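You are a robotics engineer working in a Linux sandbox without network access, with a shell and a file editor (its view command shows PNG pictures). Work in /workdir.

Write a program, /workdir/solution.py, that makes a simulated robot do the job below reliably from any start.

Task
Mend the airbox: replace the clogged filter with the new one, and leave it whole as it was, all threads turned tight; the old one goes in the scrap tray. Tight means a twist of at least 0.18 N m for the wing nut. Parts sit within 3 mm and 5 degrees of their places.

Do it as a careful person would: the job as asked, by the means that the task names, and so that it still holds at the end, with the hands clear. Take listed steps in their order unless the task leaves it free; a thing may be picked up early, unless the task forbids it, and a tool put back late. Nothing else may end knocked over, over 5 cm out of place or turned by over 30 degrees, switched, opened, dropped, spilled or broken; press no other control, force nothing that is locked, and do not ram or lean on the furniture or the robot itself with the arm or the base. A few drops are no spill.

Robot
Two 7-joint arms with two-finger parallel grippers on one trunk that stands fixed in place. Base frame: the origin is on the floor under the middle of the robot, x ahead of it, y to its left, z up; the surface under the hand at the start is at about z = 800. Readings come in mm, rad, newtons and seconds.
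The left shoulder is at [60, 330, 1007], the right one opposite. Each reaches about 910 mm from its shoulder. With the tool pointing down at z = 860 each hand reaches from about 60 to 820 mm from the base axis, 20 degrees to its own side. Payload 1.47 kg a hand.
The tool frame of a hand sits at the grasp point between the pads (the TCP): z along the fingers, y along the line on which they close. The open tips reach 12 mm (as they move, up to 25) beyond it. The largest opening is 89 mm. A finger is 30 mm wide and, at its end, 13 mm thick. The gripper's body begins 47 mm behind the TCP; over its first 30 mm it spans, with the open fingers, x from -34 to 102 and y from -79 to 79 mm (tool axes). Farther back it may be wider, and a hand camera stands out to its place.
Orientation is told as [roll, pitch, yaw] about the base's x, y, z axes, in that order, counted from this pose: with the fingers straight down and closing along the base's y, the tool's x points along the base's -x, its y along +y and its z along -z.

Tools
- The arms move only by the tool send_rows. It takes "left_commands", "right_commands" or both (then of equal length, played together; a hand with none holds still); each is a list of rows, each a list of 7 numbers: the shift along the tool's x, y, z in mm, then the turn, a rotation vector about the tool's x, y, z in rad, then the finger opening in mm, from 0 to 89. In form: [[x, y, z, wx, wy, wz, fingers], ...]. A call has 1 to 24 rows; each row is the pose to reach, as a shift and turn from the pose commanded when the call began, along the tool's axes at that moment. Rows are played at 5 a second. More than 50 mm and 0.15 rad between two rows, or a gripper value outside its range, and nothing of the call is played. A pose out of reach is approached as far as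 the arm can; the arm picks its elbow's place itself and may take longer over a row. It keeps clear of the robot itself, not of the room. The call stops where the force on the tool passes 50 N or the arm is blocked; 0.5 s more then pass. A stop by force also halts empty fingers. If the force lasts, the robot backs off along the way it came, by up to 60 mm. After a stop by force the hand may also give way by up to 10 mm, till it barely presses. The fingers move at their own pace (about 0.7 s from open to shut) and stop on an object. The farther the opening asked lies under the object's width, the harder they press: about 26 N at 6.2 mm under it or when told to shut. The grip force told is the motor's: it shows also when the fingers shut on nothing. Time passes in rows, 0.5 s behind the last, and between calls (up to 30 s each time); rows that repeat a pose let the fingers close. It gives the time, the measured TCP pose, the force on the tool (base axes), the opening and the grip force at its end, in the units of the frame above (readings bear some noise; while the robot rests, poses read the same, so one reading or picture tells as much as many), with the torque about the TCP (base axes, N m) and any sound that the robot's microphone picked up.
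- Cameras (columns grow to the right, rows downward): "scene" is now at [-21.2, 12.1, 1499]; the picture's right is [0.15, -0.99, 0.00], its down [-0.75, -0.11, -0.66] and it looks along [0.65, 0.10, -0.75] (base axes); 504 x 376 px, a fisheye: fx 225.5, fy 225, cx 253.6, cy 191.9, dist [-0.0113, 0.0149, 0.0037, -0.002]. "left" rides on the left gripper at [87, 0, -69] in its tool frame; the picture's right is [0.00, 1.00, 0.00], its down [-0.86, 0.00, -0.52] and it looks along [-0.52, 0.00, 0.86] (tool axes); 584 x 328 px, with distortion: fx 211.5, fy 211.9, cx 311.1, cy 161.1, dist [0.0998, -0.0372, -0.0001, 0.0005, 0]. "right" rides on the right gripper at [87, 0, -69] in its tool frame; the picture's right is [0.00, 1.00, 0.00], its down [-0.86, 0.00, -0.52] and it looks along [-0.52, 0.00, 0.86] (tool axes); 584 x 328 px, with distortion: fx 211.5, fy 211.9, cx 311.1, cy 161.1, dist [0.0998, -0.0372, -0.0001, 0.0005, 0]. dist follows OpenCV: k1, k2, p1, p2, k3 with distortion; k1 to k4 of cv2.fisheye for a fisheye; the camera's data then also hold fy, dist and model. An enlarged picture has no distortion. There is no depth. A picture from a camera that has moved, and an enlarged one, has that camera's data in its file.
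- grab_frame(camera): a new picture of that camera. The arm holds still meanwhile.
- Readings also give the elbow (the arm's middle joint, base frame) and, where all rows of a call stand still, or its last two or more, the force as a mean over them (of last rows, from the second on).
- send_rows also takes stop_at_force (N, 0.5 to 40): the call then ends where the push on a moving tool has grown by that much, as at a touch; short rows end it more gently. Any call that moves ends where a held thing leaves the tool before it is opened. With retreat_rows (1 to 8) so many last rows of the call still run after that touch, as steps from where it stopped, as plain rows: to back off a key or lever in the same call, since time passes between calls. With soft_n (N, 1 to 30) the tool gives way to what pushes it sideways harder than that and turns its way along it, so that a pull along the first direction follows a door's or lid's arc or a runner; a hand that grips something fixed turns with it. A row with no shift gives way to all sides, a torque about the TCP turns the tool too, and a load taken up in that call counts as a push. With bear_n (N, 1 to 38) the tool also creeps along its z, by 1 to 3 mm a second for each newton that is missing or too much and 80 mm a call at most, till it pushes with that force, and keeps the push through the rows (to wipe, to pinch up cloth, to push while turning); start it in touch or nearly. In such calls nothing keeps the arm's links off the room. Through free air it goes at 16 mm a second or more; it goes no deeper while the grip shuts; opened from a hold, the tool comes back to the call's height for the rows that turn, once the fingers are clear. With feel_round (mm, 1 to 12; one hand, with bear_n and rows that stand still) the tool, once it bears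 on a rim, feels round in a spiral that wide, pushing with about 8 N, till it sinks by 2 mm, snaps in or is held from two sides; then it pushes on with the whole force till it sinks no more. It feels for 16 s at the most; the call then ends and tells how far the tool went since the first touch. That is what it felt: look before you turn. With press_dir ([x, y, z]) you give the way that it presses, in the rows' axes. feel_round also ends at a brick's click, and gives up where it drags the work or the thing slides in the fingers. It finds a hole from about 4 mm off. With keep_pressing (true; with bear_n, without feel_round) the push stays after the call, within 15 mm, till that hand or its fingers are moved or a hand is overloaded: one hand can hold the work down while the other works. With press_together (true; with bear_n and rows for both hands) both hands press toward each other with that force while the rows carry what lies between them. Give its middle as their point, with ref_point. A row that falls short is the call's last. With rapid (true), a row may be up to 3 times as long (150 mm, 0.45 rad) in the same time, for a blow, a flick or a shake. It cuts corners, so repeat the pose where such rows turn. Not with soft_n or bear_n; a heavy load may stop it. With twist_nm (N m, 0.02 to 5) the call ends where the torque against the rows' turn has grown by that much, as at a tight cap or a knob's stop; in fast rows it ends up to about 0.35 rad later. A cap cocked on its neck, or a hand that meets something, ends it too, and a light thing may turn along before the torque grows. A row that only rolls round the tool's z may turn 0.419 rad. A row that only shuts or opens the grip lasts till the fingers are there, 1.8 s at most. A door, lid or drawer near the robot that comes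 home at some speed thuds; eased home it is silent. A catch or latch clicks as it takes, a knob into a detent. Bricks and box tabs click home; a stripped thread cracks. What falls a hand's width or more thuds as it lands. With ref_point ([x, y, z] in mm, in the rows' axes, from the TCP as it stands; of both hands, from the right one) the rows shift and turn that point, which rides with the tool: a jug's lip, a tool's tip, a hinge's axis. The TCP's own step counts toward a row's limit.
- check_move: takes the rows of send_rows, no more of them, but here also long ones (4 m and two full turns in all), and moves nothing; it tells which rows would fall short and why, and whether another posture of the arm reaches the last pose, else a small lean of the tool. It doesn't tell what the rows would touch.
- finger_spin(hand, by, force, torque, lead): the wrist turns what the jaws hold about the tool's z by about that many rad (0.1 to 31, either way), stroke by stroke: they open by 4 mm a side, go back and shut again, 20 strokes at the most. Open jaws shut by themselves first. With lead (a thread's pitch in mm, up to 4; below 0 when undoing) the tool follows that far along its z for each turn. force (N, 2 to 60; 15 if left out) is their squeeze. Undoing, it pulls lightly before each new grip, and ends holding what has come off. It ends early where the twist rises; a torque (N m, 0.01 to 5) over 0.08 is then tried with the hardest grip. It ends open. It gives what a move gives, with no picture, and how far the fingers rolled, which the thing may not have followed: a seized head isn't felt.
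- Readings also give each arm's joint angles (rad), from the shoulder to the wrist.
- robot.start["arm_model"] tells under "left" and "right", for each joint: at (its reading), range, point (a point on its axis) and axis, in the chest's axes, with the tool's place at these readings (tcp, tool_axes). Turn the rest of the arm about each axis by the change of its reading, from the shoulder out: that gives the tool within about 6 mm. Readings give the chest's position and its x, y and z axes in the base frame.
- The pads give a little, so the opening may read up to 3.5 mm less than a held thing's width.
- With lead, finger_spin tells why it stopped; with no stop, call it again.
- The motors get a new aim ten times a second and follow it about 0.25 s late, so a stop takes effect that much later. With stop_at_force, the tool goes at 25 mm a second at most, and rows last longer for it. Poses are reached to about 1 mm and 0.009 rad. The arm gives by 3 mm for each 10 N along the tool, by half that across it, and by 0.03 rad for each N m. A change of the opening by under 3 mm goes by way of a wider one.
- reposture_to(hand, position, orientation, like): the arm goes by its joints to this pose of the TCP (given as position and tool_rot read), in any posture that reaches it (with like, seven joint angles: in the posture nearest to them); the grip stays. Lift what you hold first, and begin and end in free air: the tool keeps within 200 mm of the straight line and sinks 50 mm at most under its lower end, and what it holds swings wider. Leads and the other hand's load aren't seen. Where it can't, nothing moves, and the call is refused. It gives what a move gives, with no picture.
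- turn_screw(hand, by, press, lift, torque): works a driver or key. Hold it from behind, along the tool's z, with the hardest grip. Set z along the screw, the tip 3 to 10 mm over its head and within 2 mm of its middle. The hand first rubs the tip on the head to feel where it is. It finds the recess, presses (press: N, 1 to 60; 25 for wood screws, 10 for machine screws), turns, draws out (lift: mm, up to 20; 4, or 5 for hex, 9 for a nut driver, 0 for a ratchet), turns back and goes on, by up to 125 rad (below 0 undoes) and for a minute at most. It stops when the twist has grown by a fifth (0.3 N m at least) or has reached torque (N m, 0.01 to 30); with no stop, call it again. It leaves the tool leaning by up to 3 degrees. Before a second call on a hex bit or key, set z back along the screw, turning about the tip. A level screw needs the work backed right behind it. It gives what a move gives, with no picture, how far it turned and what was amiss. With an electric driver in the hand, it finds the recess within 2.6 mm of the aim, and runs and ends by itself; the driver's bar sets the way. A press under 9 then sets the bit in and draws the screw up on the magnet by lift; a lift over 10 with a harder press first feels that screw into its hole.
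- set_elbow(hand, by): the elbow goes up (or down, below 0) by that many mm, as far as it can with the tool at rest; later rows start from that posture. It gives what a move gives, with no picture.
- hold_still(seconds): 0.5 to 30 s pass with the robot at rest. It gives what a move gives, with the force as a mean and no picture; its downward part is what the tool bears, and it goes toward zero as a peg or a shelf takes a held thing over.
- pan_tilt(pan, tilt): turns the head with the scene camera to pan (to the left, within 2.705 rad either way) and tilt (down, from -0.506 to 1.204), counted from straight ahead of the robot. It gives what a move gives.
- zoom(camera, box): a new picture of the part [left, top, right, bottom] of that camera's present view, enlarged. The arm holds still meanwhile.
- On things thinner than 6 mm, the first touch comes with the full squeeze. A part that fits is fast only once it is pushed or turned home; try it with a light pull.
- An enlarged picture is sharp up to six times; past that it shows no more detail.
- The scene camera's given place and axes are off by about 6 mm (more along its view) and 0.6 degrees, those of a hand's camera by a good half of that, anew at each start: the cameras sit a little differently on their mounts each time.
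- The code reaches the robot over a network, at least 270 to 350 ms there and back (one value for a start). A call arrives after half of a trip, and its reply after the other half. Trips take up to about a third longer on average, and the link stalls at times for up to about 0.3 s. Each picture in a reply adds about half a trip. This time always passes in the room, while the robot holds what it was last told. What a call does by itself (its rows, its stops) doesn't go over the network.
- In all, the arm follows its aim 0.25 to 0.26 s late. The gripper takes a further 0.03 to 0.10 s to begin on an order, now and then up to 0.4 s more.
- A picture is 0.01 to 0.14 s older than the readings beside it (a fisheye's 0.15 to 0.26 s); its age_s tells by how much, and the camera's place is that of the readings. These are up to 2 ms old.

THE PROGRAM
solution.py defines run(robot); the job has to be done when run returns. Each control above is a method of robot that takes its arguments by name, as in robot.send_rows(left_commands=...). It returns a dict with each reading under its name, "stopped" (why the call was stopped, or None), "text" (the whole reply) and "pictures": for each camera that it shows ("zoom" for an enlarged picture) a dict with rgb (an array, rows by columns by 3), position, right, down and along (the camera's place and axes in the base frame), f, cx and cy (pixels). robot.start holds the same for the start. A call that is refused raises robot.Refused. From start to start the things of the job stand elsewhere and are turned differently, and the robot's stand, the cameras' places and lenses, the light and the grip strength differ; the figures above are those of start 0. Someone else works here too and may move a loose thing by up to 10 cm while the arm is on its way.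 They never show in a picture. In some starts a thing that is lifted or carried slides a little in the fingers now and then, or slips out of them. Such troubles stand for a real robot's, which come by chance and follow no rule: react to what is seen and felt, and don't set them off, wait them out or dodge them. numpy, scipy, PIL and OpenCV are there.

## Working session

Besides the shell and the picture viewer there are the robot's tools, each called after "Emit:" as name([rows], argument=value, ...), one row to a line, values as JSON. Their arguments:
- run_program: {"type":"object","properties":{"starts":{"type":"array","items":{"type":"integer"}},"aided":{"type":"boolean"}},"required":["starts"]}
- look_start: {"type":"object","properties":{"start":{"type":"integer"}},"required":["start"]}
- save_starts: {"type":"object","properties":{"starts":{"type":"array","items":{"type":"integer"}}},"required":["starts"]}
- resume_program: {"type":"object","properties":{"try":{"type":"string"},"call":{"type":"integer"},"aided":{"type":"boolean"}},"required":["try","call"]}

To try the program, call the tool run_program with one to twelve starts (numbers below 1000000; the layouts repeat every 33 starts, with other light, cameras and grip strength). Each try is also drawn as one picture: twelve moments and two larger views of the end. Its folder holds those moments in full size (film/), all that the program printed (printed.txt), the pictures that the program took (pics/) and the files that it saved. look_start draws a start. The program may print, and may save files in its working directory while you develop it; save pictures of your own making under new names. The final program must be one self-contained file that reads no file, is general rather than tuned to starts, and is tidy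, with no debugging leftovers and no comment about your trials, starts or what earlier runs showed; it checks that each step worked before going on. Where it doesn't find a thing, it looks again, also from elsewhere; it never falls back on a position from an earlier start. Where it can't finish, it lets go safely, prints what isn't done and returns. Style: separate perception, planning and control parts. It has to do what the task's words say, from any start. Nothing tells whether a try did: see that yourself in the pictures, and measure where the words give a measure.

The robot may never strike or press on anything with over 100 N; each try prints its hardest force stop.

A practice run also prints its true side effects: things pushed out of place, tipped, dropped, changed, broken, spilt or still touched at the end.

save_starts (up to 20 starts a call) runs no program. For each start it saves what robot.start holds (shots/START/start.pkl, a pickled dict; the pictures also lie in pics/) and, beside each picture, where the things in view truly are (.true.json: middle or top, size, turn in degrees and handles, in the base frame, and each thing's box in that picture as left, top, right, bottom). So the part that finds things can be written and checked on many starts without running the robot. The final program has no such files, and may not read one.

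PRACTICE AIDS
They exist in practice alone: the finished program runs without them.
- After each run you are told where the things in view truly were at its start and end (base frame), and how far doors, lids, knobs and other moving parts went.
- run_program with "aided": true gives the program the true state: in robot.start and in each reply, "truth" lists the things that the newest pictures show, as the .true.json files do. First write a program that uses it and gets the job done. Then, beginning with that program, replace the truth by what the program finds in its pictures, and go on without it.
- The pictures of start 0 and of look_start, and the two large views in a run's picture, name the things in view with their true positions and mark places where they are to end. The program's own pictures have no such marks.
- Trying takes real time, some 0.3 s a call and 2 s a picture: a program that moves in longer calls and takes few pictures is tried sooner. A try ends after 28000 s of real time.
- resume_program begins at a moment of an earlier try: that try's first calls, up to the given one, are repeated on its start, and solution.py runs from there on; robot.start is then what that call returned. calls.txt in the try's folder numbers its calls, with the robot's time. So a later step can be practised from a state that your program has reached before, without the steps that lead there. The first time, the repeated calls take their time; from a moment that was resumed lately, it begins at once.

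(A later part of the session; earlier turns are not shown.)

```bash
cd /workdir && cat src/d_plan.py
```

```text
# ================================================================ planning

@dataclass
class Grip:
    """A way of holding a part."""
    width: float            # of the part between the pads
    opening: float          # of the fingers as they come
    floor: float            # how far above the part's foot the finger tips end
    most_tilt: float        # of the tool against the part's axis
    most_offset: float      # of the part's axis from the middle of the pads
    spins: tuple = tuple(np.radians(np.arange(0, 360, 15)))
    shifts: tuple = (0.0,)  # by which the fingers may stand aside, along the pads
    cost: float = 0.0


BY_HUB = Grip(15, 42, 2, 0.53, 11, (0, np.pi))
BY_HUB_CLOSELY = Grip(15, 24, 2, 0.53, 11, (0, np.pi), (0, -9, 9), cost=30)
BY_WINGS = Grip(3, 12, 10, 0.71, 22, (0, np.pi), (0, -11, 11, -22, 22), cost=120)
BY_WING_TIPS = Grip(36.6, 47, 3, 0.88, 10, (-np.pi / 2, np.pi / 2), (0, -10, 10), cost=90)
BY_BOSS = Grip(36.6, 62, 63, 0.9, 9)
BY_TOP_END = Grip(56, 82, 33, 1.05, 6)
GRIPS = {NUT: [BY_HUB, BY_HUB_CLOSELY, BY_WINGS, BY_WING_TIPS], COVER: [BY_BOSS],
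         NEW_FILTER: [BY_TOP_END], OLD_FILTER: [BY_TOP_END]}


@dataclass
class Hold:
    part: Part
    grip: Grip
    tool: np.ndarray        # the tool's pose in the part's frame

    def tool_at(self, frame):
        return frame @ self.tool

    def part_at(self, tool):
        return tool @ inverse(self.tool)


TRAVEL_HEIGHT = 90.0    # above the bench: over every loose thing, wherever it has got to
MOST_STRETCH = 0.978    # of the arm's full length
MOST_WIND = 2.65        # of the wrist, either way


def tool_rotation(spin, tilt=0.0):
    """Fingers down, turned about the vertical; a positive tilt lifts the camera's side."""
    return turn(spin * UP) @ turn((0, tilt, 0)) @ FINGERS_DOWN


def spin_and_lean(tool):
    """Splits a tool's turn into one about the vertical and a level rotation vector that follows it."""
    whole = Rotation.from_matrix(tool[:3, :3] @ FINGERS_DOWN)
    spin = 2 * np.arctan2(*whole.as_quat()[2:])
    return spin, (whole * Rotation.from_rotvec(-spin * UP)).as_rotvec()


def grasp(part, grip, spin=0.0, tilt=0.0, shift=0.0):
    rotation, tip = tool_rotation(spin, tilt), finger_tip(grip.width)
    offset = np.clip(shift - 24 * tilt, -grip.most_offset, grip.most_offset)
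    tool = pose(-rotation @ (offset, 0, tip - min(10, (part.height - grip.floor) / 2)), rotation)
    return Hold(part, grip, raised(tool, grip.floor - carry(tool, [(-15, 0, tip), (15, 0, tip)])[:, 2].min()))


def hand_cloud(opening):
    """Points on the fingers, knuckles, body, camera and wrist, in the tool's frame."""
    tip, side = finger_tip(opening), opening / 2
    grids = [((-15, -7, 0, 7, 15), (side, side + 6, side + 12), (tip, tip - 20)),
             ((-16, -8, 0, 8, 16), (side + 18, side + 25), (tip - 16, -30)),
             (np.linspace(-20, 20, 5), (60, 70, 80), (-47, -65, -85)),
             (np.linspace(-35, 35, 8), np.linspace(0, 54, 7), (-47,)),
             (np.linspace(-42, 42, 6), np.linspace(0, 54, 4), (-65, -85, -105, -130)),
             (np.linspace(44, 104, 7), (0, 10, 20), (-47, -75, -105)),
             ((-52, 52), (0, 18, 36), (-160, -190, -220, -250))]
    half = np.array([point for grid in grids for point in itertools.product(*grid)])
    return np.concatenate([half, half * (1, -1, 1)])


class Reach:
    """What an arm can reach, worked out from the robot's own model of it."""

    def __init__(self, model, chest):
        points, axes = np.array(model["point"]), np.array(model["axis"])
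        wrist = np.array(model["tool_axes"]) @ (points[5] - model["tcp"])
        self.shoulder = points[0] + chest
        self.behind, self.aside = -wrist[2], np.hypot(*wrist[:2])
        self.length = np.linalg.norm(points[3] - points[0]) + np.linalg.norm(points[5] - points[3])
        self.first_sense, self.last_sense = np.sign(axes[0, 2]), -np.sign(axes[6] @ model["tool_axes"][2])

    def bearing(self, point):
        return np.arctan2(*(point - self.shoulder)[1::-1])

    def stretch(self, tool):
        """The wrist's distance from the shoulder as a share of the arm's length."""
        line = tool[:3, 3] - self.behind * tool[:3, 2] - self.shoulder
        along = line @ tool[:3, 2]
        return np.hypot(along, np.sqrt(line @ line - along ** 2) - self.aside) / self.length

    def wind(self, tool):
        """The wrist's turn from its middle, where the camera is on the far side."""
        return wrap(spin_and_lean(tool)[0] - self.bearing(tool[:3, 3]) - np.pi)

    def spin_for(self, point, wind):
        return self.bearing(point) + np.pi + wind

    def allows(self, tool):
        return 0.3 < self.stretch(tool) < MOST_STRETCH and abs(self.wind(tool)) < MOST_WIND

    def posture(self, tool):
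        """Rough joint angles with the arm in one upright plane and the elbow up."""
        stretch = self.stretch(tool)
        return [self.first_sense * self.bearing(tool[:3, 3]), 1.8 * stretch - 1.15, 0.0, 2.4 * stretch - 0.5, 0.0,
                1.2, self.last_sense * self.wind(tool)]

    def looking_at(self, point, distance, wind=0.0, tilt=0.0):
        """A pose with the fingers aimed at a point, leaning outward as far as the arm needs."""
        across = heading(self.bearing(point) - np.pi / 2)
        for lean in np.arange(tilt, 1.1, 0.08):
            rotation = turn(lean * across) @ tool_rotation(self.spin_for(point, wind))
            tool = pose(point - distance * rotation[:, 2], rotation)
            if self.allows(tool):
                return tool
        return None

    def between(self, start, end, count):
        """Poses on the straight line, with the wrist turning the way that stays within its range."""
        leans = [spin_and_lean(tool)[1] for tool in (start, end)]
        spins = [self.spin_for(tool[:3, 3], self.wind(tool)) for tool in (start, end)]
        return [pose(start[:3, 3] + share * (end[:3, 3] - start[:3, 3]),
                     turn(leans[0] + share * (leans[1] - leans[0])) @ tool_rotation(np.interp(share, (0, 1), spins)))
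                for share in np.linspace(0, 1, count)]


class Skyline:
    """A map of the heights of what stands on the bench."""

    CELL, HALF = 2.0, 520.0

    def __init__(self, centre, things):
        self.bench, self.corner = centre[2], centre[:2] - self.HALF
        size = int(2 * self.HALF / self.CELL)
        self._grown = {0: np.zeros((size, size), np.float32)}
        for part, frame in things:
            points = carry(frame, part.cloud)
            cells = np.clip((points[:, :2] - self.corner) / self.CELL + 0.5, 1, size - 2).astype(int)
            np.maximum.at(self._grown[0], (cells[:, 1], cells[:, 0]), points[:, 2] - self.bench)

    def headroom(self, points, gap):
        """How far the points are above everything that stands within `gap` of them."""
        if gap not in self._grown:
            width = 2 * int(gap / self.CELL) + 1
            self._grown[gap] = cv2.dilate(self._grown[0], cv2.getStructuringElement(cv2.MORPH_ELLIPSE, (width, width)))
        tops = self.bench + sample(self._grown[gap], (points[:, :2] - self.corner) / self.CELL)
        return np.min(points[:, 2] - tops)


@dataclass
class Place:
    frame: np.ndarray
    cost: float = 0.0
    turn_cost: float = 8.0      # for each rad by which the part is turned from that pose


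# The three kinds of goal. Each gives the places for a part that is now at `frame`.

def parking(planner, part, frame):
    return planner.free_spots(part, yaw_of(frame))


def in_the_tray(planner, part, frame):
    return [Place(upright(carry(planner.bench.places[TRAY], (x, y, TRAY_FLOOR)), yaw_of(frame)), 1.5 * np.hypot(x, y))
            for x, y in ((0, 0), (20, 0), (-20, 0), (0, 12), (0, -12))]


def on_the_stud(planner, part, frame):
    if part is COVER:
        return [Place(planner.bench.seat(COVER_SEAT), turn_cost=300)]
    return [Place(planner.bench.seat(SEATS[part], yaw_of(frame)))]


def cheapest_first(options):
    return sorted((option for option in options if option[0] < np.inf), key=lambda option: option[0])


class Planner:
    """Chooses grasps, places and routes for one arm, among the things as last seen."""

    def __init__(self, reach, bench):
        self.reach, self.bench = reach, bench

    def skyline(self, without=None):
        things = self.bench.things(without) + [(BOX_FITTINGS, self.bench.box)]
        return Skyline(self.bench.box[:3, 3], things)

    def route(self, start, end, cloud, skyline):
        """Up, over everything on the way, to above the end."""
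        count = 2 + int(max(apart(start, end) / 12, abs(self.reach.wind(end) - self.reach.wind(start)) / 0.12))
        line = self.reach.between(start, end, count)
        heights = []
        for tool in line:
            points = carry(tool, cloud)
            lift = max(17 - skyline.headroom(points, 14), skyline.bench + TRAVEL_HEIGHT - points[:, 2].min(), 0)
            heights.append(tool[2, 3] + lift)
        heights = np.minimum(np.maximum.accumulate(heights), np.maximum.accumulate(heights[::-1])[::-1])
        return [at_height(tool, z) for tool, z in zip(line, heights)]

    def hand_cost(self, tool, cloud, skyline):
        """How awkward a pose of the hand is; infinite where it won't do."""
        points = carry(tool, cloud)
        stretch = self.reach.stretch(raised(tool, max(0, skyline.bench + TRAVEL_HEIGHT - points[:, 2].min())))
        if stretch > MOST_STRETCH or skyline.headroom(points, 2) < 0 or not self.reach.allows(tool):
            return np.inf
        low = points[points[:, 2] < skyline.bench + 170]
        straying = np.linalg.norm(low[:, :2] - self.bench.box[:2, 3], axis=1).max(initial=0)
        return (sum(cost for gap, cost in ((4, 80), (10, 40), (22, 15)) if skyline.headroom(points, gap) < 0)
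                + 0.6 * max(0, straying - 250) + 500 * max(0, stretch - 0.94) + 4 * abs(self.reach.wind(tool)))

    def grasps(self, part, frame, skyline):
        """(cost, hold) for each way of gripping the part where it is, the best first."""
        options = []
        for grip in GRIPS[part]:
            cloud = hand_cloud(grip.opening)
            for spin, tilt, shift in itertools.product(grip.spins, np.radians(np.arange(-60, 61, 10)), grip.shifts):
                if abs(tilt) > grip.most_tilt or shift * tilt > 0:
                    continue
                hold = grasp(part, grip, spin, tilt, shift)
                tool = hold.tool_at(frame)
                if abs(tool[2, 1]) < 0.36 and tool[2, 2] < -0.4:
                    cost = 50 * abs(tilt) / grip.most_tilt + 10 * (tilt < 0) + abs(shift) + 100 * abs(tool[2, 1])
                    options.append((grip.cost + cost + self.hand_cost(tool, cloud, skyline), hold))
        return cheapest_first(options)

    def placings(self, hold, places, skyline):
        """(cost, the part's pose) for each place and turn at which it can be let go, the best first."""
        options, cloud = [], hand_cloud(hold.grip.opening)
        for place, angle in itertools.product(places, np.radians(np.arange(-150, 181, 30))):
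            frame = place.frame @ upright((0, 0, 0), angle)
            cost = place.cost + place.turn_cost * abs(wrap(angle, hold.part.period or 2 * np.pi))
            options.append((cost + self.hand_cost(hold.tool_at(frame), cloud, skyline), frame))
        return cheapest_first(options)

    def carry_route(self, start, hold, goal, skyline):
        """The tool's route with the part in hand, or None where it leaves the arm's reach."""
        cloud = np.concatenate([hand_cloud(hold.grip.width), carry(inverse(hold.tool), hold.part.cloud[::2])])
        route = self.route(start, hold.tool_at(goal), cloud, skyline)
        return route if all(self.reach.stretch(tool) < MOST_STRETCH + 0.008 for tool in route) else None

    def choose_grasp(self, part, frame, places):
        """The hold that suits both taking the part and putting it down, or None."""
        skyline = self.skyline(without=part)
        best_cost, best = np.inf, None
        for grasp_cost, hold in self.grasps(part, frame, skyline)[:60]:
            if grasp_cost + min((place.cost for place in places), default=np.inf) >= best_cost:
                break
            for cost, goal in self.placings(hold, places, skyline)[:3]:
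                if grasp_cost + cost < best_cost and self.carry_route(hold.tool_at(frame), hold, goal, skyline):
                    best_cost, best = grasp_cost + cost, hold
        return best

    def plan_grasp(self, part, goals):
        """The part's pose and the hold to take it with, or None. A lying filter can be taken by either end."""
        frame = self.bench.at_rest(part, self.bench.places[part])
        frames = [frame]
        if part in (NEW_FILTER, OLD_FILTER) and tilt_of(frame) > 1:
            frames = sorted([frame, frame @ pose(part.height * UP, FINGERS_DOWN)], key=tilt_of)
        for frame in frames:
            hold = self.choose_grasp(part, frame, goals(self, part, frame))
            if hold:
                return frame, hold
        return None

    def choose_place(self, tool, hold, goals):
        """The part's pose at the best of the places, and the route to above it."""
        skyline = self.skyline(without=hold.part)
        for _, goal in self.placings(hold, goals(self, hold.part, hold.part_at(tool)), skyline):
            route = self.carry_route(tool, hold, goal, skyline)
            if route:
                return goal, route
        return None, None

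    def stands_free(self, part, frame):
        """Whether a part stands upright on the bench with room round it."""
        return (tilt_of(frame) < 0.2 and frame[2, 3] < self.bench.height + 3 and apart(frame, self.bench.box) > 98
                and not self.bench.in_tray(part, frame)
                and self.skyline(without=part).headroom(carry(raised(frame, 5), part.cloud), 6) > 0)

    def free_spots(self, part, yaw):
        """Bare places on the bench near the airbox and far from the bench's edge, spread round it."""
        bench, skyline, spots = self.bench, self.skyline(without=part), []
        neighbours = [(other, place) for other, place in bench.places.items()
                      if other not in (part, TRAY) and not bench.on_stud(place)]
        if part is NUT and bench.on_stud(bench.places[COVER]):
            neighbours += [(COVER, spot.frame) for spot in self.free_spots(COVER, 0.0)[:1]]
        for distance, angle in itertools.product(np.arange(105, 200, 10), np.radians(np.arange(0, 360, 10))):
            offset = distance * heading(angle)
            point = bench.box[:3, 3] + offset
            # With its wings toward the shoulder, the nut can be taken with the hand leaning outward.
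            frame = upright(point, self.reach.bearing(point) if part is NUT else yaw)
            points = carry(raised(frame, 1), part.cloud * (1, 1, 0))
            rim = min(reach - offset @ outward for outward, reach in bench.edges) - part.radius
            if rim < 30 or skyline.headroom(points, 14) < 0 or any(apart(frame, bad) < 50 for bad in bench.bad_spots):
                continue
            way = [shifted(frame, -share * offset) for share in (0, 0.2, 0.4)]
            crowding = sum(max(0, other.radius + part.radius + 55 - min(apart(on, place) for on in way))
                           for other, place in neighbours)
            stretch = self.reach.stretch(pose(point + (TRAVEL_HEIGHT + part.height) * UP, FINGERS_DOWN))
            cost = (0.35 * distance + 0.03 * part.radius * max(0, 75 + 1.7 * part.radius - rim) + 1.5 * crowding
                    + sum(18 for gap in (22, 32, 44) if skyline.headroom(points, gap) < 0)
                    + 100 * clutter(bench.views, point, part.radius + 15)
                    + 400 * max(0, stretch - 0.94) + 100 * max(0, stretch - 0.8))
            spots.append((cost, Place(frame, cost, 40 if part is NUT else 300)))
        chosen = []
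        for _, spot in cheapest_first(spots):
            if all(apart(spot.frame, other.frame) > 35 for other in chosen):
                chosen.append(spot)
        return chosen[:8]
```

```bash
cd /workdir && sed -n 1,400p src/e_control.py
```

```text
# ================================================================ control

BENCH_HEIGHT = 800.0
PITCH = 1.0             # of the stud's thread
TIGHT = 0.38            # N m: twice what the job asks, for the wrist's reading is noisy
SURE = 0.4              # the likeness from which a part counts as seen
FIRST_TOUCH = {NEW_FILTER: 42.0, COVER: 65.0, NUT: 122.0}   # a part's height where it may miss and meet something
THREADED = {NEW_FILTER: 33.0, COVER: 54.0, NUT: 116.5}      # and the height that it gets to only on the stud


class Trouble(Exception):
    """The job can't go on."""


class Astray(Trouble):
    """A part isn't where it was expected: look for it and try again."""


class OutOfReach(Trouble):
    """The working arm has no way to take a part where it has to go."""


class Stuck(Trouble):
    """A part doesn't come off the stud."""


class Bench:
    """What is known of the bench and the things on it."""

    def __init__(self):
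        self.box = None
        self.places = {}
        self.edges, self.views, self.bad_spots = [], [], []

    @property
    def height(self):
        return self.box[2, 3]

    def things(self, without=None):
        return [(OPEN_BOX, self.box)] + [(part, frame) for part, frame in self.places.items() if part is not without]

    def seat(self, height, yaw=0.0):
        return upright(self.box[:3, 3] + height * UP, yaw)

    def on_stud(self, frame):
        return np.linalg.norm(carry(inverse(frame), self.box[:3, 3] + 90 * UP)[:2]) < 14 and tilt_of(frame) < 0.6

    def move_box(self, box):
        """Notes a better estimate of the airbox's pose; what is on its stud goes along."""
        shift = box[:3, 3] - self.box[:3, 3]
        self.places = {part: shifted(frame, shift * self.on_stud(frame)) for part, frame in self.places.items()}
        self.box = box

    def airbox(self):
        """The airbox's shape with what sits in it now."""
        for part in (COVER, NEW_FILTER, OLD_FILTER):
            if part in self.places and self.on_stud(self.places[part]):
                return assembly("airbox", (OPEN_BOX, 0), (part, SEATS[part]))
        return OPEN_BOX

    def in_tray(self, part, frame):
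        x, y, z = carry(inverse(self.places[TRAY]), carry(frame, part.height / 2 * UP))
        return abs(x) < 66 and abs(y) < 56 and z < TRAY_FLOOR + 5 + max(part.height / 2, part.radius)

    def seated(self, part, frame):
        return (apart(frame, self.box) < 3 and frame[2, 3] < self.height + SEATS[part] + 3
                and tilt_of(frame) < (0.2 if part is NUT else 0.045))

    def at_rest(self, part, frame):
        """A measured pose, made exactly upright and put on the bench or the tray's floor where it nearly is so."""
        if tilt_of(frame) > 0.07:
            return frame
        frame = upright(frame[:3, 3], yaw_of(frame))
        floor = self.height + TRAY_FLOOR * (part is not TRAY and self.in_tray(part, frame))
        return at_height(frame, floor) if frame[2, 3] < floor + 3 else frame


class Arm:
    """One arm with its gripper and camera. It keeps track of the pose that it last asked for."""

    def __init__(self, robot, side):
        self.robot, self.side = robot, side
        self.reach = Reach(robot.start["arm_model"][side], np.array(robot.start["chest position"]))
        self.read(robot.start)
        self.aim, self.grip = self.measured, min(self.opening, 89.0)
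        self.hold = None        # of the part that the fingers carry
        self.picture = robot.start["pictures"][side]
        self.mount = inverse(self.measured) @ View.given_frame(self.picture)
        self.calibrated = False

    def read(self, reply):
        rotation = Rotation.from_euler("xyz", reply[f"{self.side}_tool_rot"]).as_matrix() @ FINGERS_DOWN
        self.measured = pose(reply[f"{self.side}_position"], rotation)
        self.opening, self.joints = reply[f"{self.side}_opening"], reply[f"{self.side}_joint angles"]
        self.force, self.torque = (np.array(reply[f"{self.side}_{name}"]) for name in ("wrist_force", "torque"))

    def send(self, rows, **options):
        """Plays rows; tells whether they were played to the end."""
        rows = [[float(value) for value in row] for row in rows]
        reply = self.robot.send_rows(**{f"{self.side}_commands": rows}, **options)
        self.read(reply)
        self.grip = rows[-1][6]
        self.aim = self.aim @ pose(rows[-1][:3], turn(rows[-1][3:6]))
        whole = not reply["stopped"] and "out of reach" not in reply["text"]
        if not whole or "bear_n" in options:
            self.aim = self.measured
        return whole

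    def follow(self, goals, pace=36.0, grip=None, **options):
        """Moves through poses on straight lines, by `pace` mm a row at most; tells whether it got there."""
        grip = self.grip if grip is None else grip
        corners = [self.aim, *goals]
        legs = list(zip(corners, corners[1:]))
        lengths = [max(np.linalg.norm(end[:3, 3] - start[:3, 3]) / pace,
                       np.linalg.norm(turn_between(start, end)) / 0.125, 1e-6) for start, end in legs]
        marks = np.concatenate([[0], np.cumsum(lengths)])
        stations = []
        for mark in np.linspace(0, marks[-1], int(np.ceil(marks[-1])) + 1)[1:]:
            index = min(np.searchsorted(marks, mark), len(legs)) - 1
            (start, end), share = legs[index], (mark - marks[index]) / lengths[index]
            stations.append(pose(start[:3, 3] + share * (end[:3, 3] - start[:3, 3]),
                                 start[:3, :3] @ turn(share * turn_between(start, end))))
        for first in range(0, len(stations), 24):
            rows = [[*carry(inverse(self.aim), station[:3, 3]), *turn_between(self.aim, station), grip]
                    for station in stations[first:first + 24]]
            if not self.send(rows, **options):
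                return False
        return True

    def set_grip(self, opening):
        self.send([[0, 0, 0, 0, 0, 0, opening]] * 2)

    def reposture(self, tool, like):
        angles = Rotation.from_matrix(tool[:3, :3] @ FINGERS_DOWN).as_euler("xyz")
        reply = self.robot.reposture_to(hand=self.side, position=tool[:3, 3].tolist(), orientation=angles.tolist(),
                                        like=[float(angle) for angle in like])
        self.read(reply)
        self.aim = self.measured if reply["stopped"] else tool

    def settle(self, tool):
        """A small move to an exact pose. It also rids the tracked pose of what stops have left in it."""
        try:
            self.reposture(tool, self.joints)
        except self.robot.Refused:
            self.follow([tool])

    def unfold_at(self, point, wind):
        """Goes by the joints to a pose high above the bench, in a posture that leaves every joint room."""
        tool = pose(point, tool_rotation(self.reach.spin_for(point, wind)))
        try:
            self.reposture(tool, self.reach.posture(tool))
        except self.robot.Refused:
            self.follow([at_height(self.aim, max(point[2], self.aim[2, 3]))])
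            self.follow(self.reach.between(self.aim, tool, 12))

    def stand_aside(self):
        point = self.reach.shoulder + (250, 200 * np.sign(self.reach.shoulder[1]), 190)
        self.unfold_at(point, np.clip(self.reach.wind(self.aim), -2, 2))

    def view_of(self, picture, tool):
        return View(picture, tool @ self.mount, [(fingers(self.opening), tool)])

    def overview(self):
        return self.view_of(self.robot.grab_frame(camera=self.side)["pictures"][self.side], self.aim)

    def close_up(self, point, radius):
        """An enlarged picture of the ball round a point."""
        wide = self.view_of(self.picture, self.aim)
        half = np.clip(1.1 * radius * wide.pixels_per_mm(point), 40, (wide.size - 2) / 2)
        middle = np.clip(wide.project(point), half, wide.size - 1 - half)
        box = [int(value) for value in (*(middle - half), *(middle + half))]
        return self.view_of(self.robot.zoom(camera=self.side, box=box)["pictures"]["zoom"], self.aim)


class Lookout:
    """Finds things with the cameras, moving the head and the working arm to see them."""

    def __init__(self, robot, bench):
        self.robot, self.bench = robot, bench

    def first_views(self, arms):
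        """Sets of views of the bench: those of the start, then the head's with the arms out of the way."""
        yield [View(self.robot.start["pictures"]["scene"])] + [arm.view_of(arm.picture, arm.aim) for arm in arms]
        for arm in arms:
            arm.stand_aside()
        for pan in (0.2, -0.5, 0.9):
            self.robot.pan_tilt(pan=pan, tilt=0.85)
            yield [View(self.robot.grab_frame(camera="scene")["pictures"]["scene"])] + [arm.overview() for arm in arms]

    def find_all(self, arms):
        """The rough places of the airbox, the new filter and the tray."""
        bench = self.bench
        for views in self.first_views(arms):
            if bench.box is None:
                bench.box = self.best_of(views, CLOSED_BOX, upright((550, 100, BENCH_HEIGHT)), 480)
            for part in (NEW_FILTER, TRAY):
                if bench.box is not None and part not in bench.places:
                    frame = self.best_of(views, part, bench.seat(0), 360)
                    if frame is not None:
                        bench.places[part] = frame
            if len(bench.places) == 2:
                return
        raise Trouble("can't see the airbox, the new filter and the tray")

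    @staticmethod
    def best_of(views, part, rest, reach):
        sighting = agreed([one for view in views for one in search(view, part, rest, reach) if one.score > 0.28])
        return sighting.frame if sighting and sighting.score > 0.7 else None

    def measure(self, arm, part, guess, reach=12.0, slack=(5, 5, 1, 0.004, 0.004)):
        """Looks closely at a part near a pose. Gives its pose, or None where it isn't there."""
        others = self.bench.things(without=part)
        if arm.hold:
            others.append((arm.hold.part, arm.hold.part_at(arm.aim)))
        view = arm.close_up(carry(guess, part.height / 2 * UP), np.hypot(part.radius, part.height / 2) + reach)
        slack = (*slack, 0.2 * bool(part.period or tilt_of(guess) > 0.1))
        starts = [guess] + [one.frame for one in search(view, part, guess, reach, others, count=2)]
        frames = [refine([view], part, start, slack, others, reach=2.0) for start in starts]
        scores = np.array([likeness(view, part, frame, others)[0] for frame in frames])
        best = np.argmax(scores + 0.04 * (np.arange(len(scores)) == 0))
        return frames[best] if scores[best] > SURE else None

    @staticmethod
    def in_hand(arm):
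        """The hold as it is now; unchanged where the part doesn't show between the fingers."""
        hold, part = arm.hold, arm.hold.part
        view = arm.close_up(carry(hold.part_at(arm.aim), part.height / 2 * UP), part.radius + part.height / 4 + 10)
        sighting = search_in_hand(arm.view_of(view.picture, np.eye(4)), part, inverse(hold.tool))
        return Hold(part, hold.grip, inverse(sighting.frame)) if sighting.score > 0.25 else hold

    def spot(self, arm, part, near, reach):
        """Seeks a part round a point of the bench, from where the hand is. Gives its likeliest poses."""
        bench, others = self.bench, self.bench.things(without=part)
        view = arm.close_up(near + 30 * UP, reach + part.radius)
        found = search(view, part, upright(near), reach, others)
        if part in SEATS:
            found += search(view, part, bench.seat(SEATS[part]), 8, others, count=1)
        twins = [frame for other, frame in others if {part, other} == {NEW_FILTER, OLD_FILTER}]

        def likeliest(sightings, least):
            return [one.frame for one in sorted(sightings, key=lambda one: -one.score)
                    if one.score > least and all(apart(one.frame, twin) > 30 for twin in twins)][:2]

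        clear = likeliest(found, 0.55)
        yield from clear[:1]
        yield from likeliest(found + search_fallen(view, part, near, reach, bench.box, others), 0.33)


class Mechanic:
    """Does the steps of the job with one arm at a time, and checks each by sight and feel."""

    def __init__(self, robot):
        self.arms = [Arm(robot, side) for side in ("left", "right")]
        self.bench = Bench()
        self.lookout = Lookout(robot, self.bench)
        self.arm = self.planner = None

    # ---- getting about

    def travel(self, tool, grip):
        """Takes the empty hand over everything to above a pose."""
        arm = self.arm
        route = self.planner.route(arm.aim, tool, hand_cloud(max(grip, arm.opening)), self.planner.skyline())
        if not (arm.follow(route[:1]) and arm.follow(route, grip=grip)):
            self.unfold_toward(tool[:3, 3], arm.reach.wind(tool))
            if not arm.follow([raised(route[-1], 30), route[-1]], grip=grip):
                raise OutOfReach("the arm can't get to where it has to work")

    def unfold_toward(self, point, wind):
        reach = self.arm.reach
        start = reach.shoulder + 420 * heading(reach.bearing(point))
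        self.arm.unfold_at(np.array([*start[:2], self.bench.height + 320]), wind)

    def look_from(self, point, distance, wind=0.0, tilt=0.0):
        """Aims the hand at a point; tells whether the arm could."""
        tool = self.arm.reach.looking_at(point, distance, wind, tilt)
        if tool is None:
            return False
        try:
            self.travel(tool, 89)
        except OutOfReach:
            return False
        return True

    def lower(self, tool, force=4.0, gently=10.0):
        """Goes down to a pose, slowly over its last part. Tells whether it met something first."""
        arm = self.arm
        if arm.aim[2, 3] > tool[2, 3] + gently + 1:
            if not arm.follow([raised(tool, gently)], pace=5, stop_at_force=force + 2):
                return True
        return not arm.follow([tool], pace=2, stop_at_force=force)

    def withdraw(self):
        self.look_from(self.bench.box[:3, 3], 300, tilt=0.4)

    # ---- finding things

    def get_ready(self):
        """Finds the things and chooses the arm that reaches them best."""
        bench = self.bench
        self.lookout.find_all(self.arms)
        bench.places.update({part: bench.seat(SEATS[part]) for part in (COVER, OLD_FILTER)})

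        def strain(arm):
            distances = [np.linalg.norm((frame[:3, 3] - arm.reach.shoulder)[:2])
                         for frame in (bench.box, bench.places[NEW_FILTER], bench.places[TRAY])]
            return max(np.array(distances) / (660, 830, 790))

        self.work_with(min(self.arms, key=strain))
        if not self.arm.calibrated:
            raise Trouble("can't make out the airbox from close by")
        for part in (NEW_FILTER, TRAY):
            self.find(part)
        bench.places[NUT] = bench.seat(NUT_SEAT)

    def work_with(self, arm):
        if self.arm:
            self.withdraw()
        self.arm, self.planner = arm, Planner(arm.reach, self.bench)
        self.idle_arm().stand_aside()
        self.unfold_toward(self.bench.box[:3, 3], np.copysign(2.2, arm.reach.wind(arm.aim)))
        for _ in range(2):
            if not arm.calibrated:
                self.survey()

    def idle_arm(self):
        return next(arm for arm in self.arms if arm is not self.arm)

    def survey(self):
        """Looks at the airbox from all round: that shows the camera's mount, the stud and the bench's edges."""
        arm, bench, airbox = self.arm, self.bench, self.bench.airbox()
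        side = np.sign(arm.reach.wind(arm.aim))
        tools, seen, pictures = [], [], []
        for wind, distance, tilt in ((2.4, 130, 0), (2.4, 65, 0), (1.2, 65, 0), (0, 65, 0), (0, 90, 0.45),
                                     (0, 130, 0), (-1.2, 65, 0), (-2.4, 65, 0), (-2.4, 130, 0)):
            if not tools:
                distance = 130
            if not self.look_from(carry(bench.box, 110 * UP), distance, side * wind, tilt):
                continue
            pictures.append((arm.overview().picture, arm.aim))
            view = arm.close_up(carry(bench.box, 65 * UP), 75 if tools else 130)
            guess = bench.box if tools else next((one.frame for one in search(view, airbox, bench.box, 55)), bench.box)
            frame = refine([view], airbox, nearest_turn(guess, bench.box), (8, 8, 8, 0.02, 0.02, 0.1), reach=4)
            if likeness(view, airbox, frame)[0] > SURE:
                tools.append(arm.aim)
                seen.append(inverse(view.frame) @ frame)
                mount, box = calibrate(arm.mount, tools, seen, frame, BENCH_HEIGHT)
                bench.move_box(box)
        if len(tools) >= 4:
            arm.mount, arm.calibrated = mount, True
            bench.views += [arm.view_of(picture, tool) for picture, tool in pictures]
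            bench.edges = bench_edges(bench.views, bench.box[:3, 3])

    def find(self, part):
        """Looks for a part near where it was last known, then from other sides and farther round."""
        bench, arm = self.bench, self.arm
        centre = np.array([*bench.places[part][:2, 3], bench.height])
        around = [centre + 170 * heading(angle) for angle in np.radians(np.arange(0, 360, 60))]
        around = [point for point in around if np.linalg.norm(point - bench.box[:3, 3]) < 330]
        for near, wind in [(centre, 0), (centre, 1.9), (centre, -1.9)] + [(point, 0) for point in around]:
            if not self.look_from(near, 215, wind):
                continue
            for guess in self.lookout.spot(arm, part, near, 125):
                middle = carry(guess, part.height / 2 * UP)
                views = [arm.close_up(middle, np.hypot(part.radius, part.height / 2) + 15) for side in (-0.6, 0.6)
                         if self.look_from(middle, 100 + part.radius, wind + side)]
                sighting = views and pin_down(views, part, guess, bench.things(without=part))
                if sighting and sighting.score > SURE:
                    bench.places[part] = bench.at_rest(part, sighting.frame)
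                    return
        raise Trouble(f"can't find the {part.name}")

    def find_loose_things(self):
        for part, frame in list(self.bench.places.items()):
            if not self.bench.on_stud(frame):
                self.find(part)

    def confirm(self, part, **options):
        """Measures a part where it should be."""
        guess = self.bench.places[part]
        frame = self.lookout.measure(self.arm, part, guess, **options)
        if frame is None:
            raise Astray(f"the {part.name} isn't where it was")
        self.bench.places[part] = nearest_turn(frame, guess) if part.period else frame
        return self.bench.places[part]

    # ---- moving things

    def bring(self, part, goals, arrived):
        """Takes a part to one of the places, again and again till it is seen to have arrived."""
        for _ in range(10):
            if arrived(self.bench.places[part]):
                return
            try:
                self.move(part, goals)
            except (Astray, Stuck) as trouble:
                if part is NUT and isinstance(trouble, Stuck):
                    raise
                self.find(part)
        raise Trouble(f"the {part.name} doesn't get to its place")
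```

```bash
cd /workdir && sed -n 400,760p src/e_control.py
```

```text
        raise Trouble(f"the {part.name} doesn't get to its place")

    def move(self, part, wanted):
        """Takes a part to one of the places with either arm or, failing that, to a spot where it lies better."""
        planners = [self.planner, Planner(self.idle_arm().reach, self.bench)]
        for goals, planner in itertools.product((wanted, parking), planners):
            if planner.plan_grasp(part, goals):
                break
        else:
            raise OutOfReach(f"no way to take the {part.name}")
        if planner is not self.planner:
            self.work_with(self.idle_arm())
        self.take(part, goals)
        if not (self.put(goals) or self.put(parking)):
            raise Trouble(f"can't set the {part.name} down")
        self.confirm(part, slack=(5, 5, 4, 0.05, 0.05))

    def take(self, part, goals):
        """Grips a part in a way that lets it be put in one of the places."""
        arm, bench = self.arm, self.bench
        for _ in range(4):
            plan = self.planner.plan_grasp(part, goals)
            if plan is None:
                raise Astray(f"the {part.name} lies where this arm can't take it")
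            planned, hold = plan
            bench.places[part], grip = planned, hold.grip
            self.travel(raised(hold.tool_at(planned), part.height - grip.floor + 12), grip.opening)
            arm.settle(arm.aim)
            frame = self.confirm(part)
            if apart(frame, planned) < 6 and np.linalg.norm(turn_between(frame, planned)) < 0.25:
                break
        else:
            raise Astray(f"the {part.name} doesn't stay put")
        tool = hold.tool_at(at_height(bench.at_rest(part, frame), planned[2, 3]))
        arm.follow([at_height(tool, arm.aim[2, 3])])
        if self.lower(tool, force=5, gently=0):
            blocked = arm.aim[2, 3] > tool[2, 3] + 3.5
            arm.follow([raised(arm.aim, 40 if blocked else 2)])
            if blocked:
                self.find_loose_things()
                raise Astray(f"the fingers met something on their way to the {part.name}")
        tool = at_height(hold.tool_at(bench.at_rest(part, self.confirm(part, reach=6))), arm.aim[2, 3])
        if apart(tool, arm.aim) > 1.2:
            arm.follow([tool], pace=3, stop_at_force=5)
        arm.set_grip(max(grip.width - 15, 0))
        if abs(arm.opening - grip.width + 0.3) > min(3.5, grip.width / 2):
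            arm.set_grip(grip.opening)
            raise Astray(f"the fingers didn't close on the {part.name}")
        arm.hold = hold

    def carry_along(self, route, **options):
        """Moves with a part in hand; raises Astray where it has slipped out."""
        whole = self.arm.follow(route, **options)
        self.check_hold()
        return whole

    def check_hold(self):
        arm, hold = self.arm, self.arm.hold
        if arm.opening < max(hold.grip.width - 5, 1.2):
            self.bench.places[hold.part], arm.hold = at_height(hold.part_at(arm.aim), self.bench.height), None
            raise Astray(f"the {hold.part.name} slipped out of the fingers")

    def release(self):
        """Opens the fingers and lifts them off the part."""
        arm, hold = self.arm, self.arm.hold
        arm.set_grip(hold.grip.opening)
        arm.hold = None
        arm.follow([raised(arm.aim, hold.part.height - hold.grip.floor + 14)], pace=20)

    def put(self, goals):
        """Carries the held part to one of the places, sets it down by feel and lets go; tells whether it could."""
        arm, bench, part = self.arm, self.bench, self.arm.hold.part
        if bench.on_stud(bench.places[part]) and not self.carry_along([raised(arm.aim, 10)], pace=4, stop_at_force=12):
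            self.release()
            raise Stuck(f"the {part.name} doesn't come off")
        for _ in range(5):
            goal, route = self.planner.choose_place(arm.aim, arm.hold, goals)
            if goal is None:
                break
            if not self.carry_along(route, pace=26):
                continue
            arm.hold = self.lookout.in_hand(arm)
            if self.fit(goal) if bench.on_stud(goal) else self.set_down(goal):
                bench.places[part], tool = goal, arm.hold.tool_at(goal)
                self.release()
                arm.settle(at_height(tool, arm.aim[2, 3]))
                return True
        return False

    def foot_height(self):
        return self.arm.hold.part_at(self.arm.measured)[2, 3] - self.bench.height

    def lower_part(self, frame, **options):
        touched = self.lower(self.arm.hold.tool_at(frame), **options)
        self.check_hold()
        return touched

    def tray_stayed(self):
        """Looks past the held part at the tray; tells whether it is still where it was."""
        arm, bench = self.arm, self.bench
        before = bench.places[TRAY]
        for rise in (0, 70):
            self.carry_along([raised(arm.aim, rise)])
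            now = self.lookout.measure(arm, TRAY, before, reach=115, slack=free_slack(TRAY)[:5])
            if now is not None:
                bench.places[TRAY] = bench.at_rest(TRAY, now)
                break
        return apart(before, bench.places[TRAY]) < 12

    def set_down(self, goal):
        """Lowers the held part onto the bench or into the tray; tells whether it stands there."""
        arm, bench = self.arm, self.bench
        if bench.in_tray(arm.hold.part, goal) and not self.tray_stayed():
            return False
        self.carry_along([at_height(arm.hold.tool_at(goal), arm.aim[2, 3])])
        if self.lower_part(raised(goal, -8), force=3, gently=16):
            floor = goal[2, 3] - bench.height
            if self.foot_height() > floor + 5:
                arm.hold = self.lookout.in_hand(arm)
            if self.foot_height() < floor + 6:
                return True
        bench.bad_spots.append(goal)
        return False

    def fit(self, goal):
        """Lowers the held part over the stud, feeling round for the hole; tells whether it went on."""
        arm, bench, part = self.arm, self.bench, self.arm.hold.part
        offsets = [np.zeros(3)] + [radius * heading(2 * np.pi * 2 * index / count)
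                                   for radius, count in ((1.3, 5), (2.6, 9)) for index in range(count)]
        self.carry_along([at_height(arm.hold.tool_at(goal), arm.aim[2, 3])])
        for offset in offsets:
            frame = shifted(goal, offset)
            above = arm.hold.tool_at(at_height(frame, bench.height + FIRST_TOUCH[part] + 5))
            self.carry_along([above], pace=12)
            arm.settle(above)
            if not self.lower_part(at_height(frame, bench.height + THREADED[part]), gently=99):
                for force in (4, 9):
                    self.lower_part(raised(frame, -5), force=force)
                    if self.foot_height() < SEATS[part] + 3:
                        break
                return True
            self.carry_along([at_height(arm.aim, above[2, 3])], pace=12)
            arm.hold = self.lookout.in_hand(arm)
            if self.foot_height() < FIRST_TOUCH[part]:
                return False
        return False

    def park(self, part):
        self.bring(part, parking, lambda frame: self.planner.stands_free(part, frame))

    def scrap(self, part):
        self.bring(part, in_the_tray, lambda frame: self.bench.in_tray(part, frame))

    def seat(self, part):
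        self.bring(part, on_the_stud, lambda frame: self.bench.seated(part, frame))

    # ---- turning the nut

    def see_nut(self):
        """The nut's pose on the stud."""
        bench = self.bench
        expected = bench.places[NUT][2, 3] - bench.height
        for wind in (0.0, 1.2, -1.2):
            self.look_from(carry(bench.box, 110 * UP), 60, wind)
            nut = self.lookout.measure(self.arm, NUT, bench.seat(expected), reach=3, slack=(1, 1, 3, 0.02, 0.02))
            if nut is not None and apart(nut, bench.box) < 4:
                height = np.clip(nut[2, 3] - bench.height, NUT_SEAT, NUT_LOOSE)
                return bench.seat(min((NUT_SEAT, NUT_LOOSE, height + 1.5), key=lambda z: abs(z - height)), yaw_of(nut))
        raise Astray("the wing nut isn't on the stud")

    def go_to_nut(self):
        """Puts the open fingers round the nut, along its wings."""
        arm, bench = self.arm, self.bench
        middle = bench.seat(0, arm.reach.spin_for(bench.box[:3, 3], 0))
        bench.places[NUT] = nearest_turn(self.see_nut(), middle)
        tool = grasp(NUT, BY_HUB).tool_at(bench.places[NUT])
        self.travel(raised(tool, 25), BY_HUB.opening)
        arm.settle(raised(tool, 25))
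        if self.lower(tool, force=5, gently=0):
            raise Astray("the fingers can't get round the wing nut")

    def leave_nut(self):
        """Opens the fingers and lifts them off the nut, noting how it stands."""
        arm = self.arm
        nut = grasp(NUT, BY_HUB).part_at(arm.aim)
        self.bench.places[NUT] = self.bench.seat(np.clip(nut[2, 3] - self.bench.height, NUT_SEAT, NUT_LOOSE), yaw_of(nut))
        arm.set_grip(max(BY_HUB.opening, arm.opening + 8))
        arm.follow([raised(arm.aim, 30)])

    def stroke(self, angle, press=0.0, **options):
        """Grips the nut and turns it along its thread; above 0 undoes. Tells whether it turned all the way."""
        count = 1 + int(abs(angle) / 0.4)
        rows = [[0, 0, 0, 0, 0, 0, 0]] * 2 + [[0, 0, press, 0, 0, 0, 0]] * bool(press)
        rows += [[0, 0, press - PITCH * part / (2 * np.pi), 0, 0, -part, 0]
                 for part in np.linspace(0, angle, count + 1)[1:]]
        whole = self.arm.send(rows + rows[-1:], **options)
        if abs(self.arm.opening - BY_HUB.width) > 4:
            raise Astray("the fingers don't hold the wing nut by its hub")
        return whole

    def wind_back(self, angle, rise=0.0):
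        """Opens the fingers and turns them back for the next stroke."""
        rows = [[0, 0, -rise, 0, 0, -part, BY_HUB.opening] for part in np.linspace(0, angle, 2 + int(abs(angle) / 0.4))]
        self.arm.send([[0, 0, 0, 0, 0, 0, BY_HUB.opening]] * bool(rise) + rows)

    def nut_is_free(self):
        """Pulls lightly at the held nut."""
        self.arm.send([[0, 0, -4.5, 0, 0, 0, 0]] * 4)
        free = self.arm.force[2] > -2.8
        self.arm.send([[0, 0, 4.5, 0, 0, 0, 0]])
        return free

    def unscrew(self):
        arm = self.arm
        top = grasp(NUT, BY_HUB).tool_at(self.bench.seat(NUT_LOOSE))[2, 3]
        for count in range(30):
            self.stroke(np.pi / 2 - arm.reach.wind(arm.aim))
            if (count % 4 == 3 or arm.aim[2, 3] > top - 0.4) and self.nut_is_free():
                return
            self.wind_back(-np.pi, rise=min(0, top - arm.aim[2, 3]))
        raise Stuck("the wing nut doesn't come loose")

    def start_thread(self):
        arm = self.arm
        self.stroke(-np.pi / 2 - arm.reach.wind(arm.aim), press=1.2, twist_nm=0.25)
        self.wind_back(np.pi, rise=1.2)
        for press in (1.2, 1.5, 1.8, 2.1, 2.4):
            self.stroke(-np.pi / 2 - arm.reach.wind(arm.aim), press=press, twist_nm=0.25)
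            self.wind_back(np.pi, rise=press)
            arm.set_grip(0)
            if not self.nut_is_free():
                return
        raise Astray("the wing nut's thread doesn't catch")

    def screw_tight(self):
        arm = self.arm
        if self.bench.places[NUT][2, 3] > self.bench.height + NUT_LOOSE - 1:
            self.start_thread()
        for _ in range(24):
            if not self.stroke(-np.pi / 2 - arm.reach.wind(arm.aim), twist_nm=0.22) and self.pull_tight():
                return
            self.wind_back(np.pi)
        raise Astray("the wing nut doesn't get tight")

    def pull_tight(self):
        """Turns on in small steps, reading the twist; False where the wrist has to go back first."""
        arm = self.arm
        while arm.reach.wind(arm.aim) > -2.5:
            if not arm.send([[0, 0, 0, 0, 0, 0.11, 0]] * 3):
                return False
            if arm.torque[2] > TIGHT:
                arm.send([[0, 0, 0, 0, 0, 0.02, 0]] * 3)
                if arm.torque[2] > TIGHT - 0.05:
                    return True
        return False

    def turn_nut(self, action):
        if self.arm.reach.stretch(pose(carry(self.bench.box, 180 * UP), FINGERS_DOWN)) > MOST_STRETCH:
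            self.work_with(self.idle_arm())
        self.go_to_nut()
        try:
            action()
        finally:
            self.leave_nut()

    # ---- the job

    def remove_nut(self):
        bench = self.bench
        for _ in range(4):
            try:
                if bench.on_stud(bench.places[NUT]):
                    self.turn_nut(self.unscrew)
                    bench.places[NUT] = self.see_nut()
                self.park(NUT)
                return
            except (Astray, Stuck):
                self.find(NUT)
            except OutOfReach:
                if not bench.on_stud(bench.places[NUT]):
                    return
        raise Trouble("the wing nut doesn't come off")

    def free_nut(self):
        """Moves the nut out of a cramped spot. The emptier the airbox, the more room there is for that."""
        with suppress(OutOfReach):
            self.park(NUT)

    def refit(self, part):
        self.free_nut()
        self.seat(part)

    def refit_nut(self):
        for _ in range(5):
            try:
                self.seat(NUT)
                self.turn_nut(self.screw_tight)
                if self.see_nut()[2, 3] < self.bench.height + NUT_SEAT + 4.5:
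                    return
                self.remove_nut()
            except Astray:
                self.find(NUT)
            except OutOfReach:
                self.park(COVER)
                self.refit(COVER)
        raise Trouble("the wing nut doesn't get tight on the cover")

    def check_scrap(self):
        """Makes sure that the clogged filter is still in the tray."""
        for part in (TRAY, OLD_FILTER):
            self.find(part)
        self.scrap(OLD_FILTER)

    def let_go(self):
        """Sets down whatever is held and takes the hand clear."""
        if self.arm is None:
            return
        if self.arm.hold:
            with suppress(Trouble):
                self.put(parking)
        if self.arm.hold:
            self.lower(self.arm.hold.tool_at(self.bench.places[self.arm.hold.part]), force=3)
            self.release()
        self.withdraw()


def run(robot):
    mechanic = Mechanic(robot)
    steps = [("find the things", mechanic.get_ready),
             ("take off the wing nut", mechanic.remove_nut),
             ("take off the cover", lambda: mechanic.park(COVER)),
             ("put the clogged filter in the scrap tray", lambda: mechanic.scrap(OLD_FILTER)),
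             ("put in the new filter", lambda: mechanic.refit(NEW_FILTER)),
             ("put the cover back", lambda: mechanic.refit(COVER)),
             ("put the wing nut back and turn it tight", mechanic.refit_nut),
             ("check that the clogged filter is in the tray", mechanic.check_scrap)]
    for index, (_, step) in enumerate(steps):
        try:
            step()
        except (Trouble, robot.Refused) as trouble:
            print(f"Stopped: {trouble}. Not done: {'; '.join(name for name, _ in steps[index:])}.")
            break
    else:
        print("The airbox is mended.")
    with suppress(robot.Refused):
        mechanic.let_go()
```

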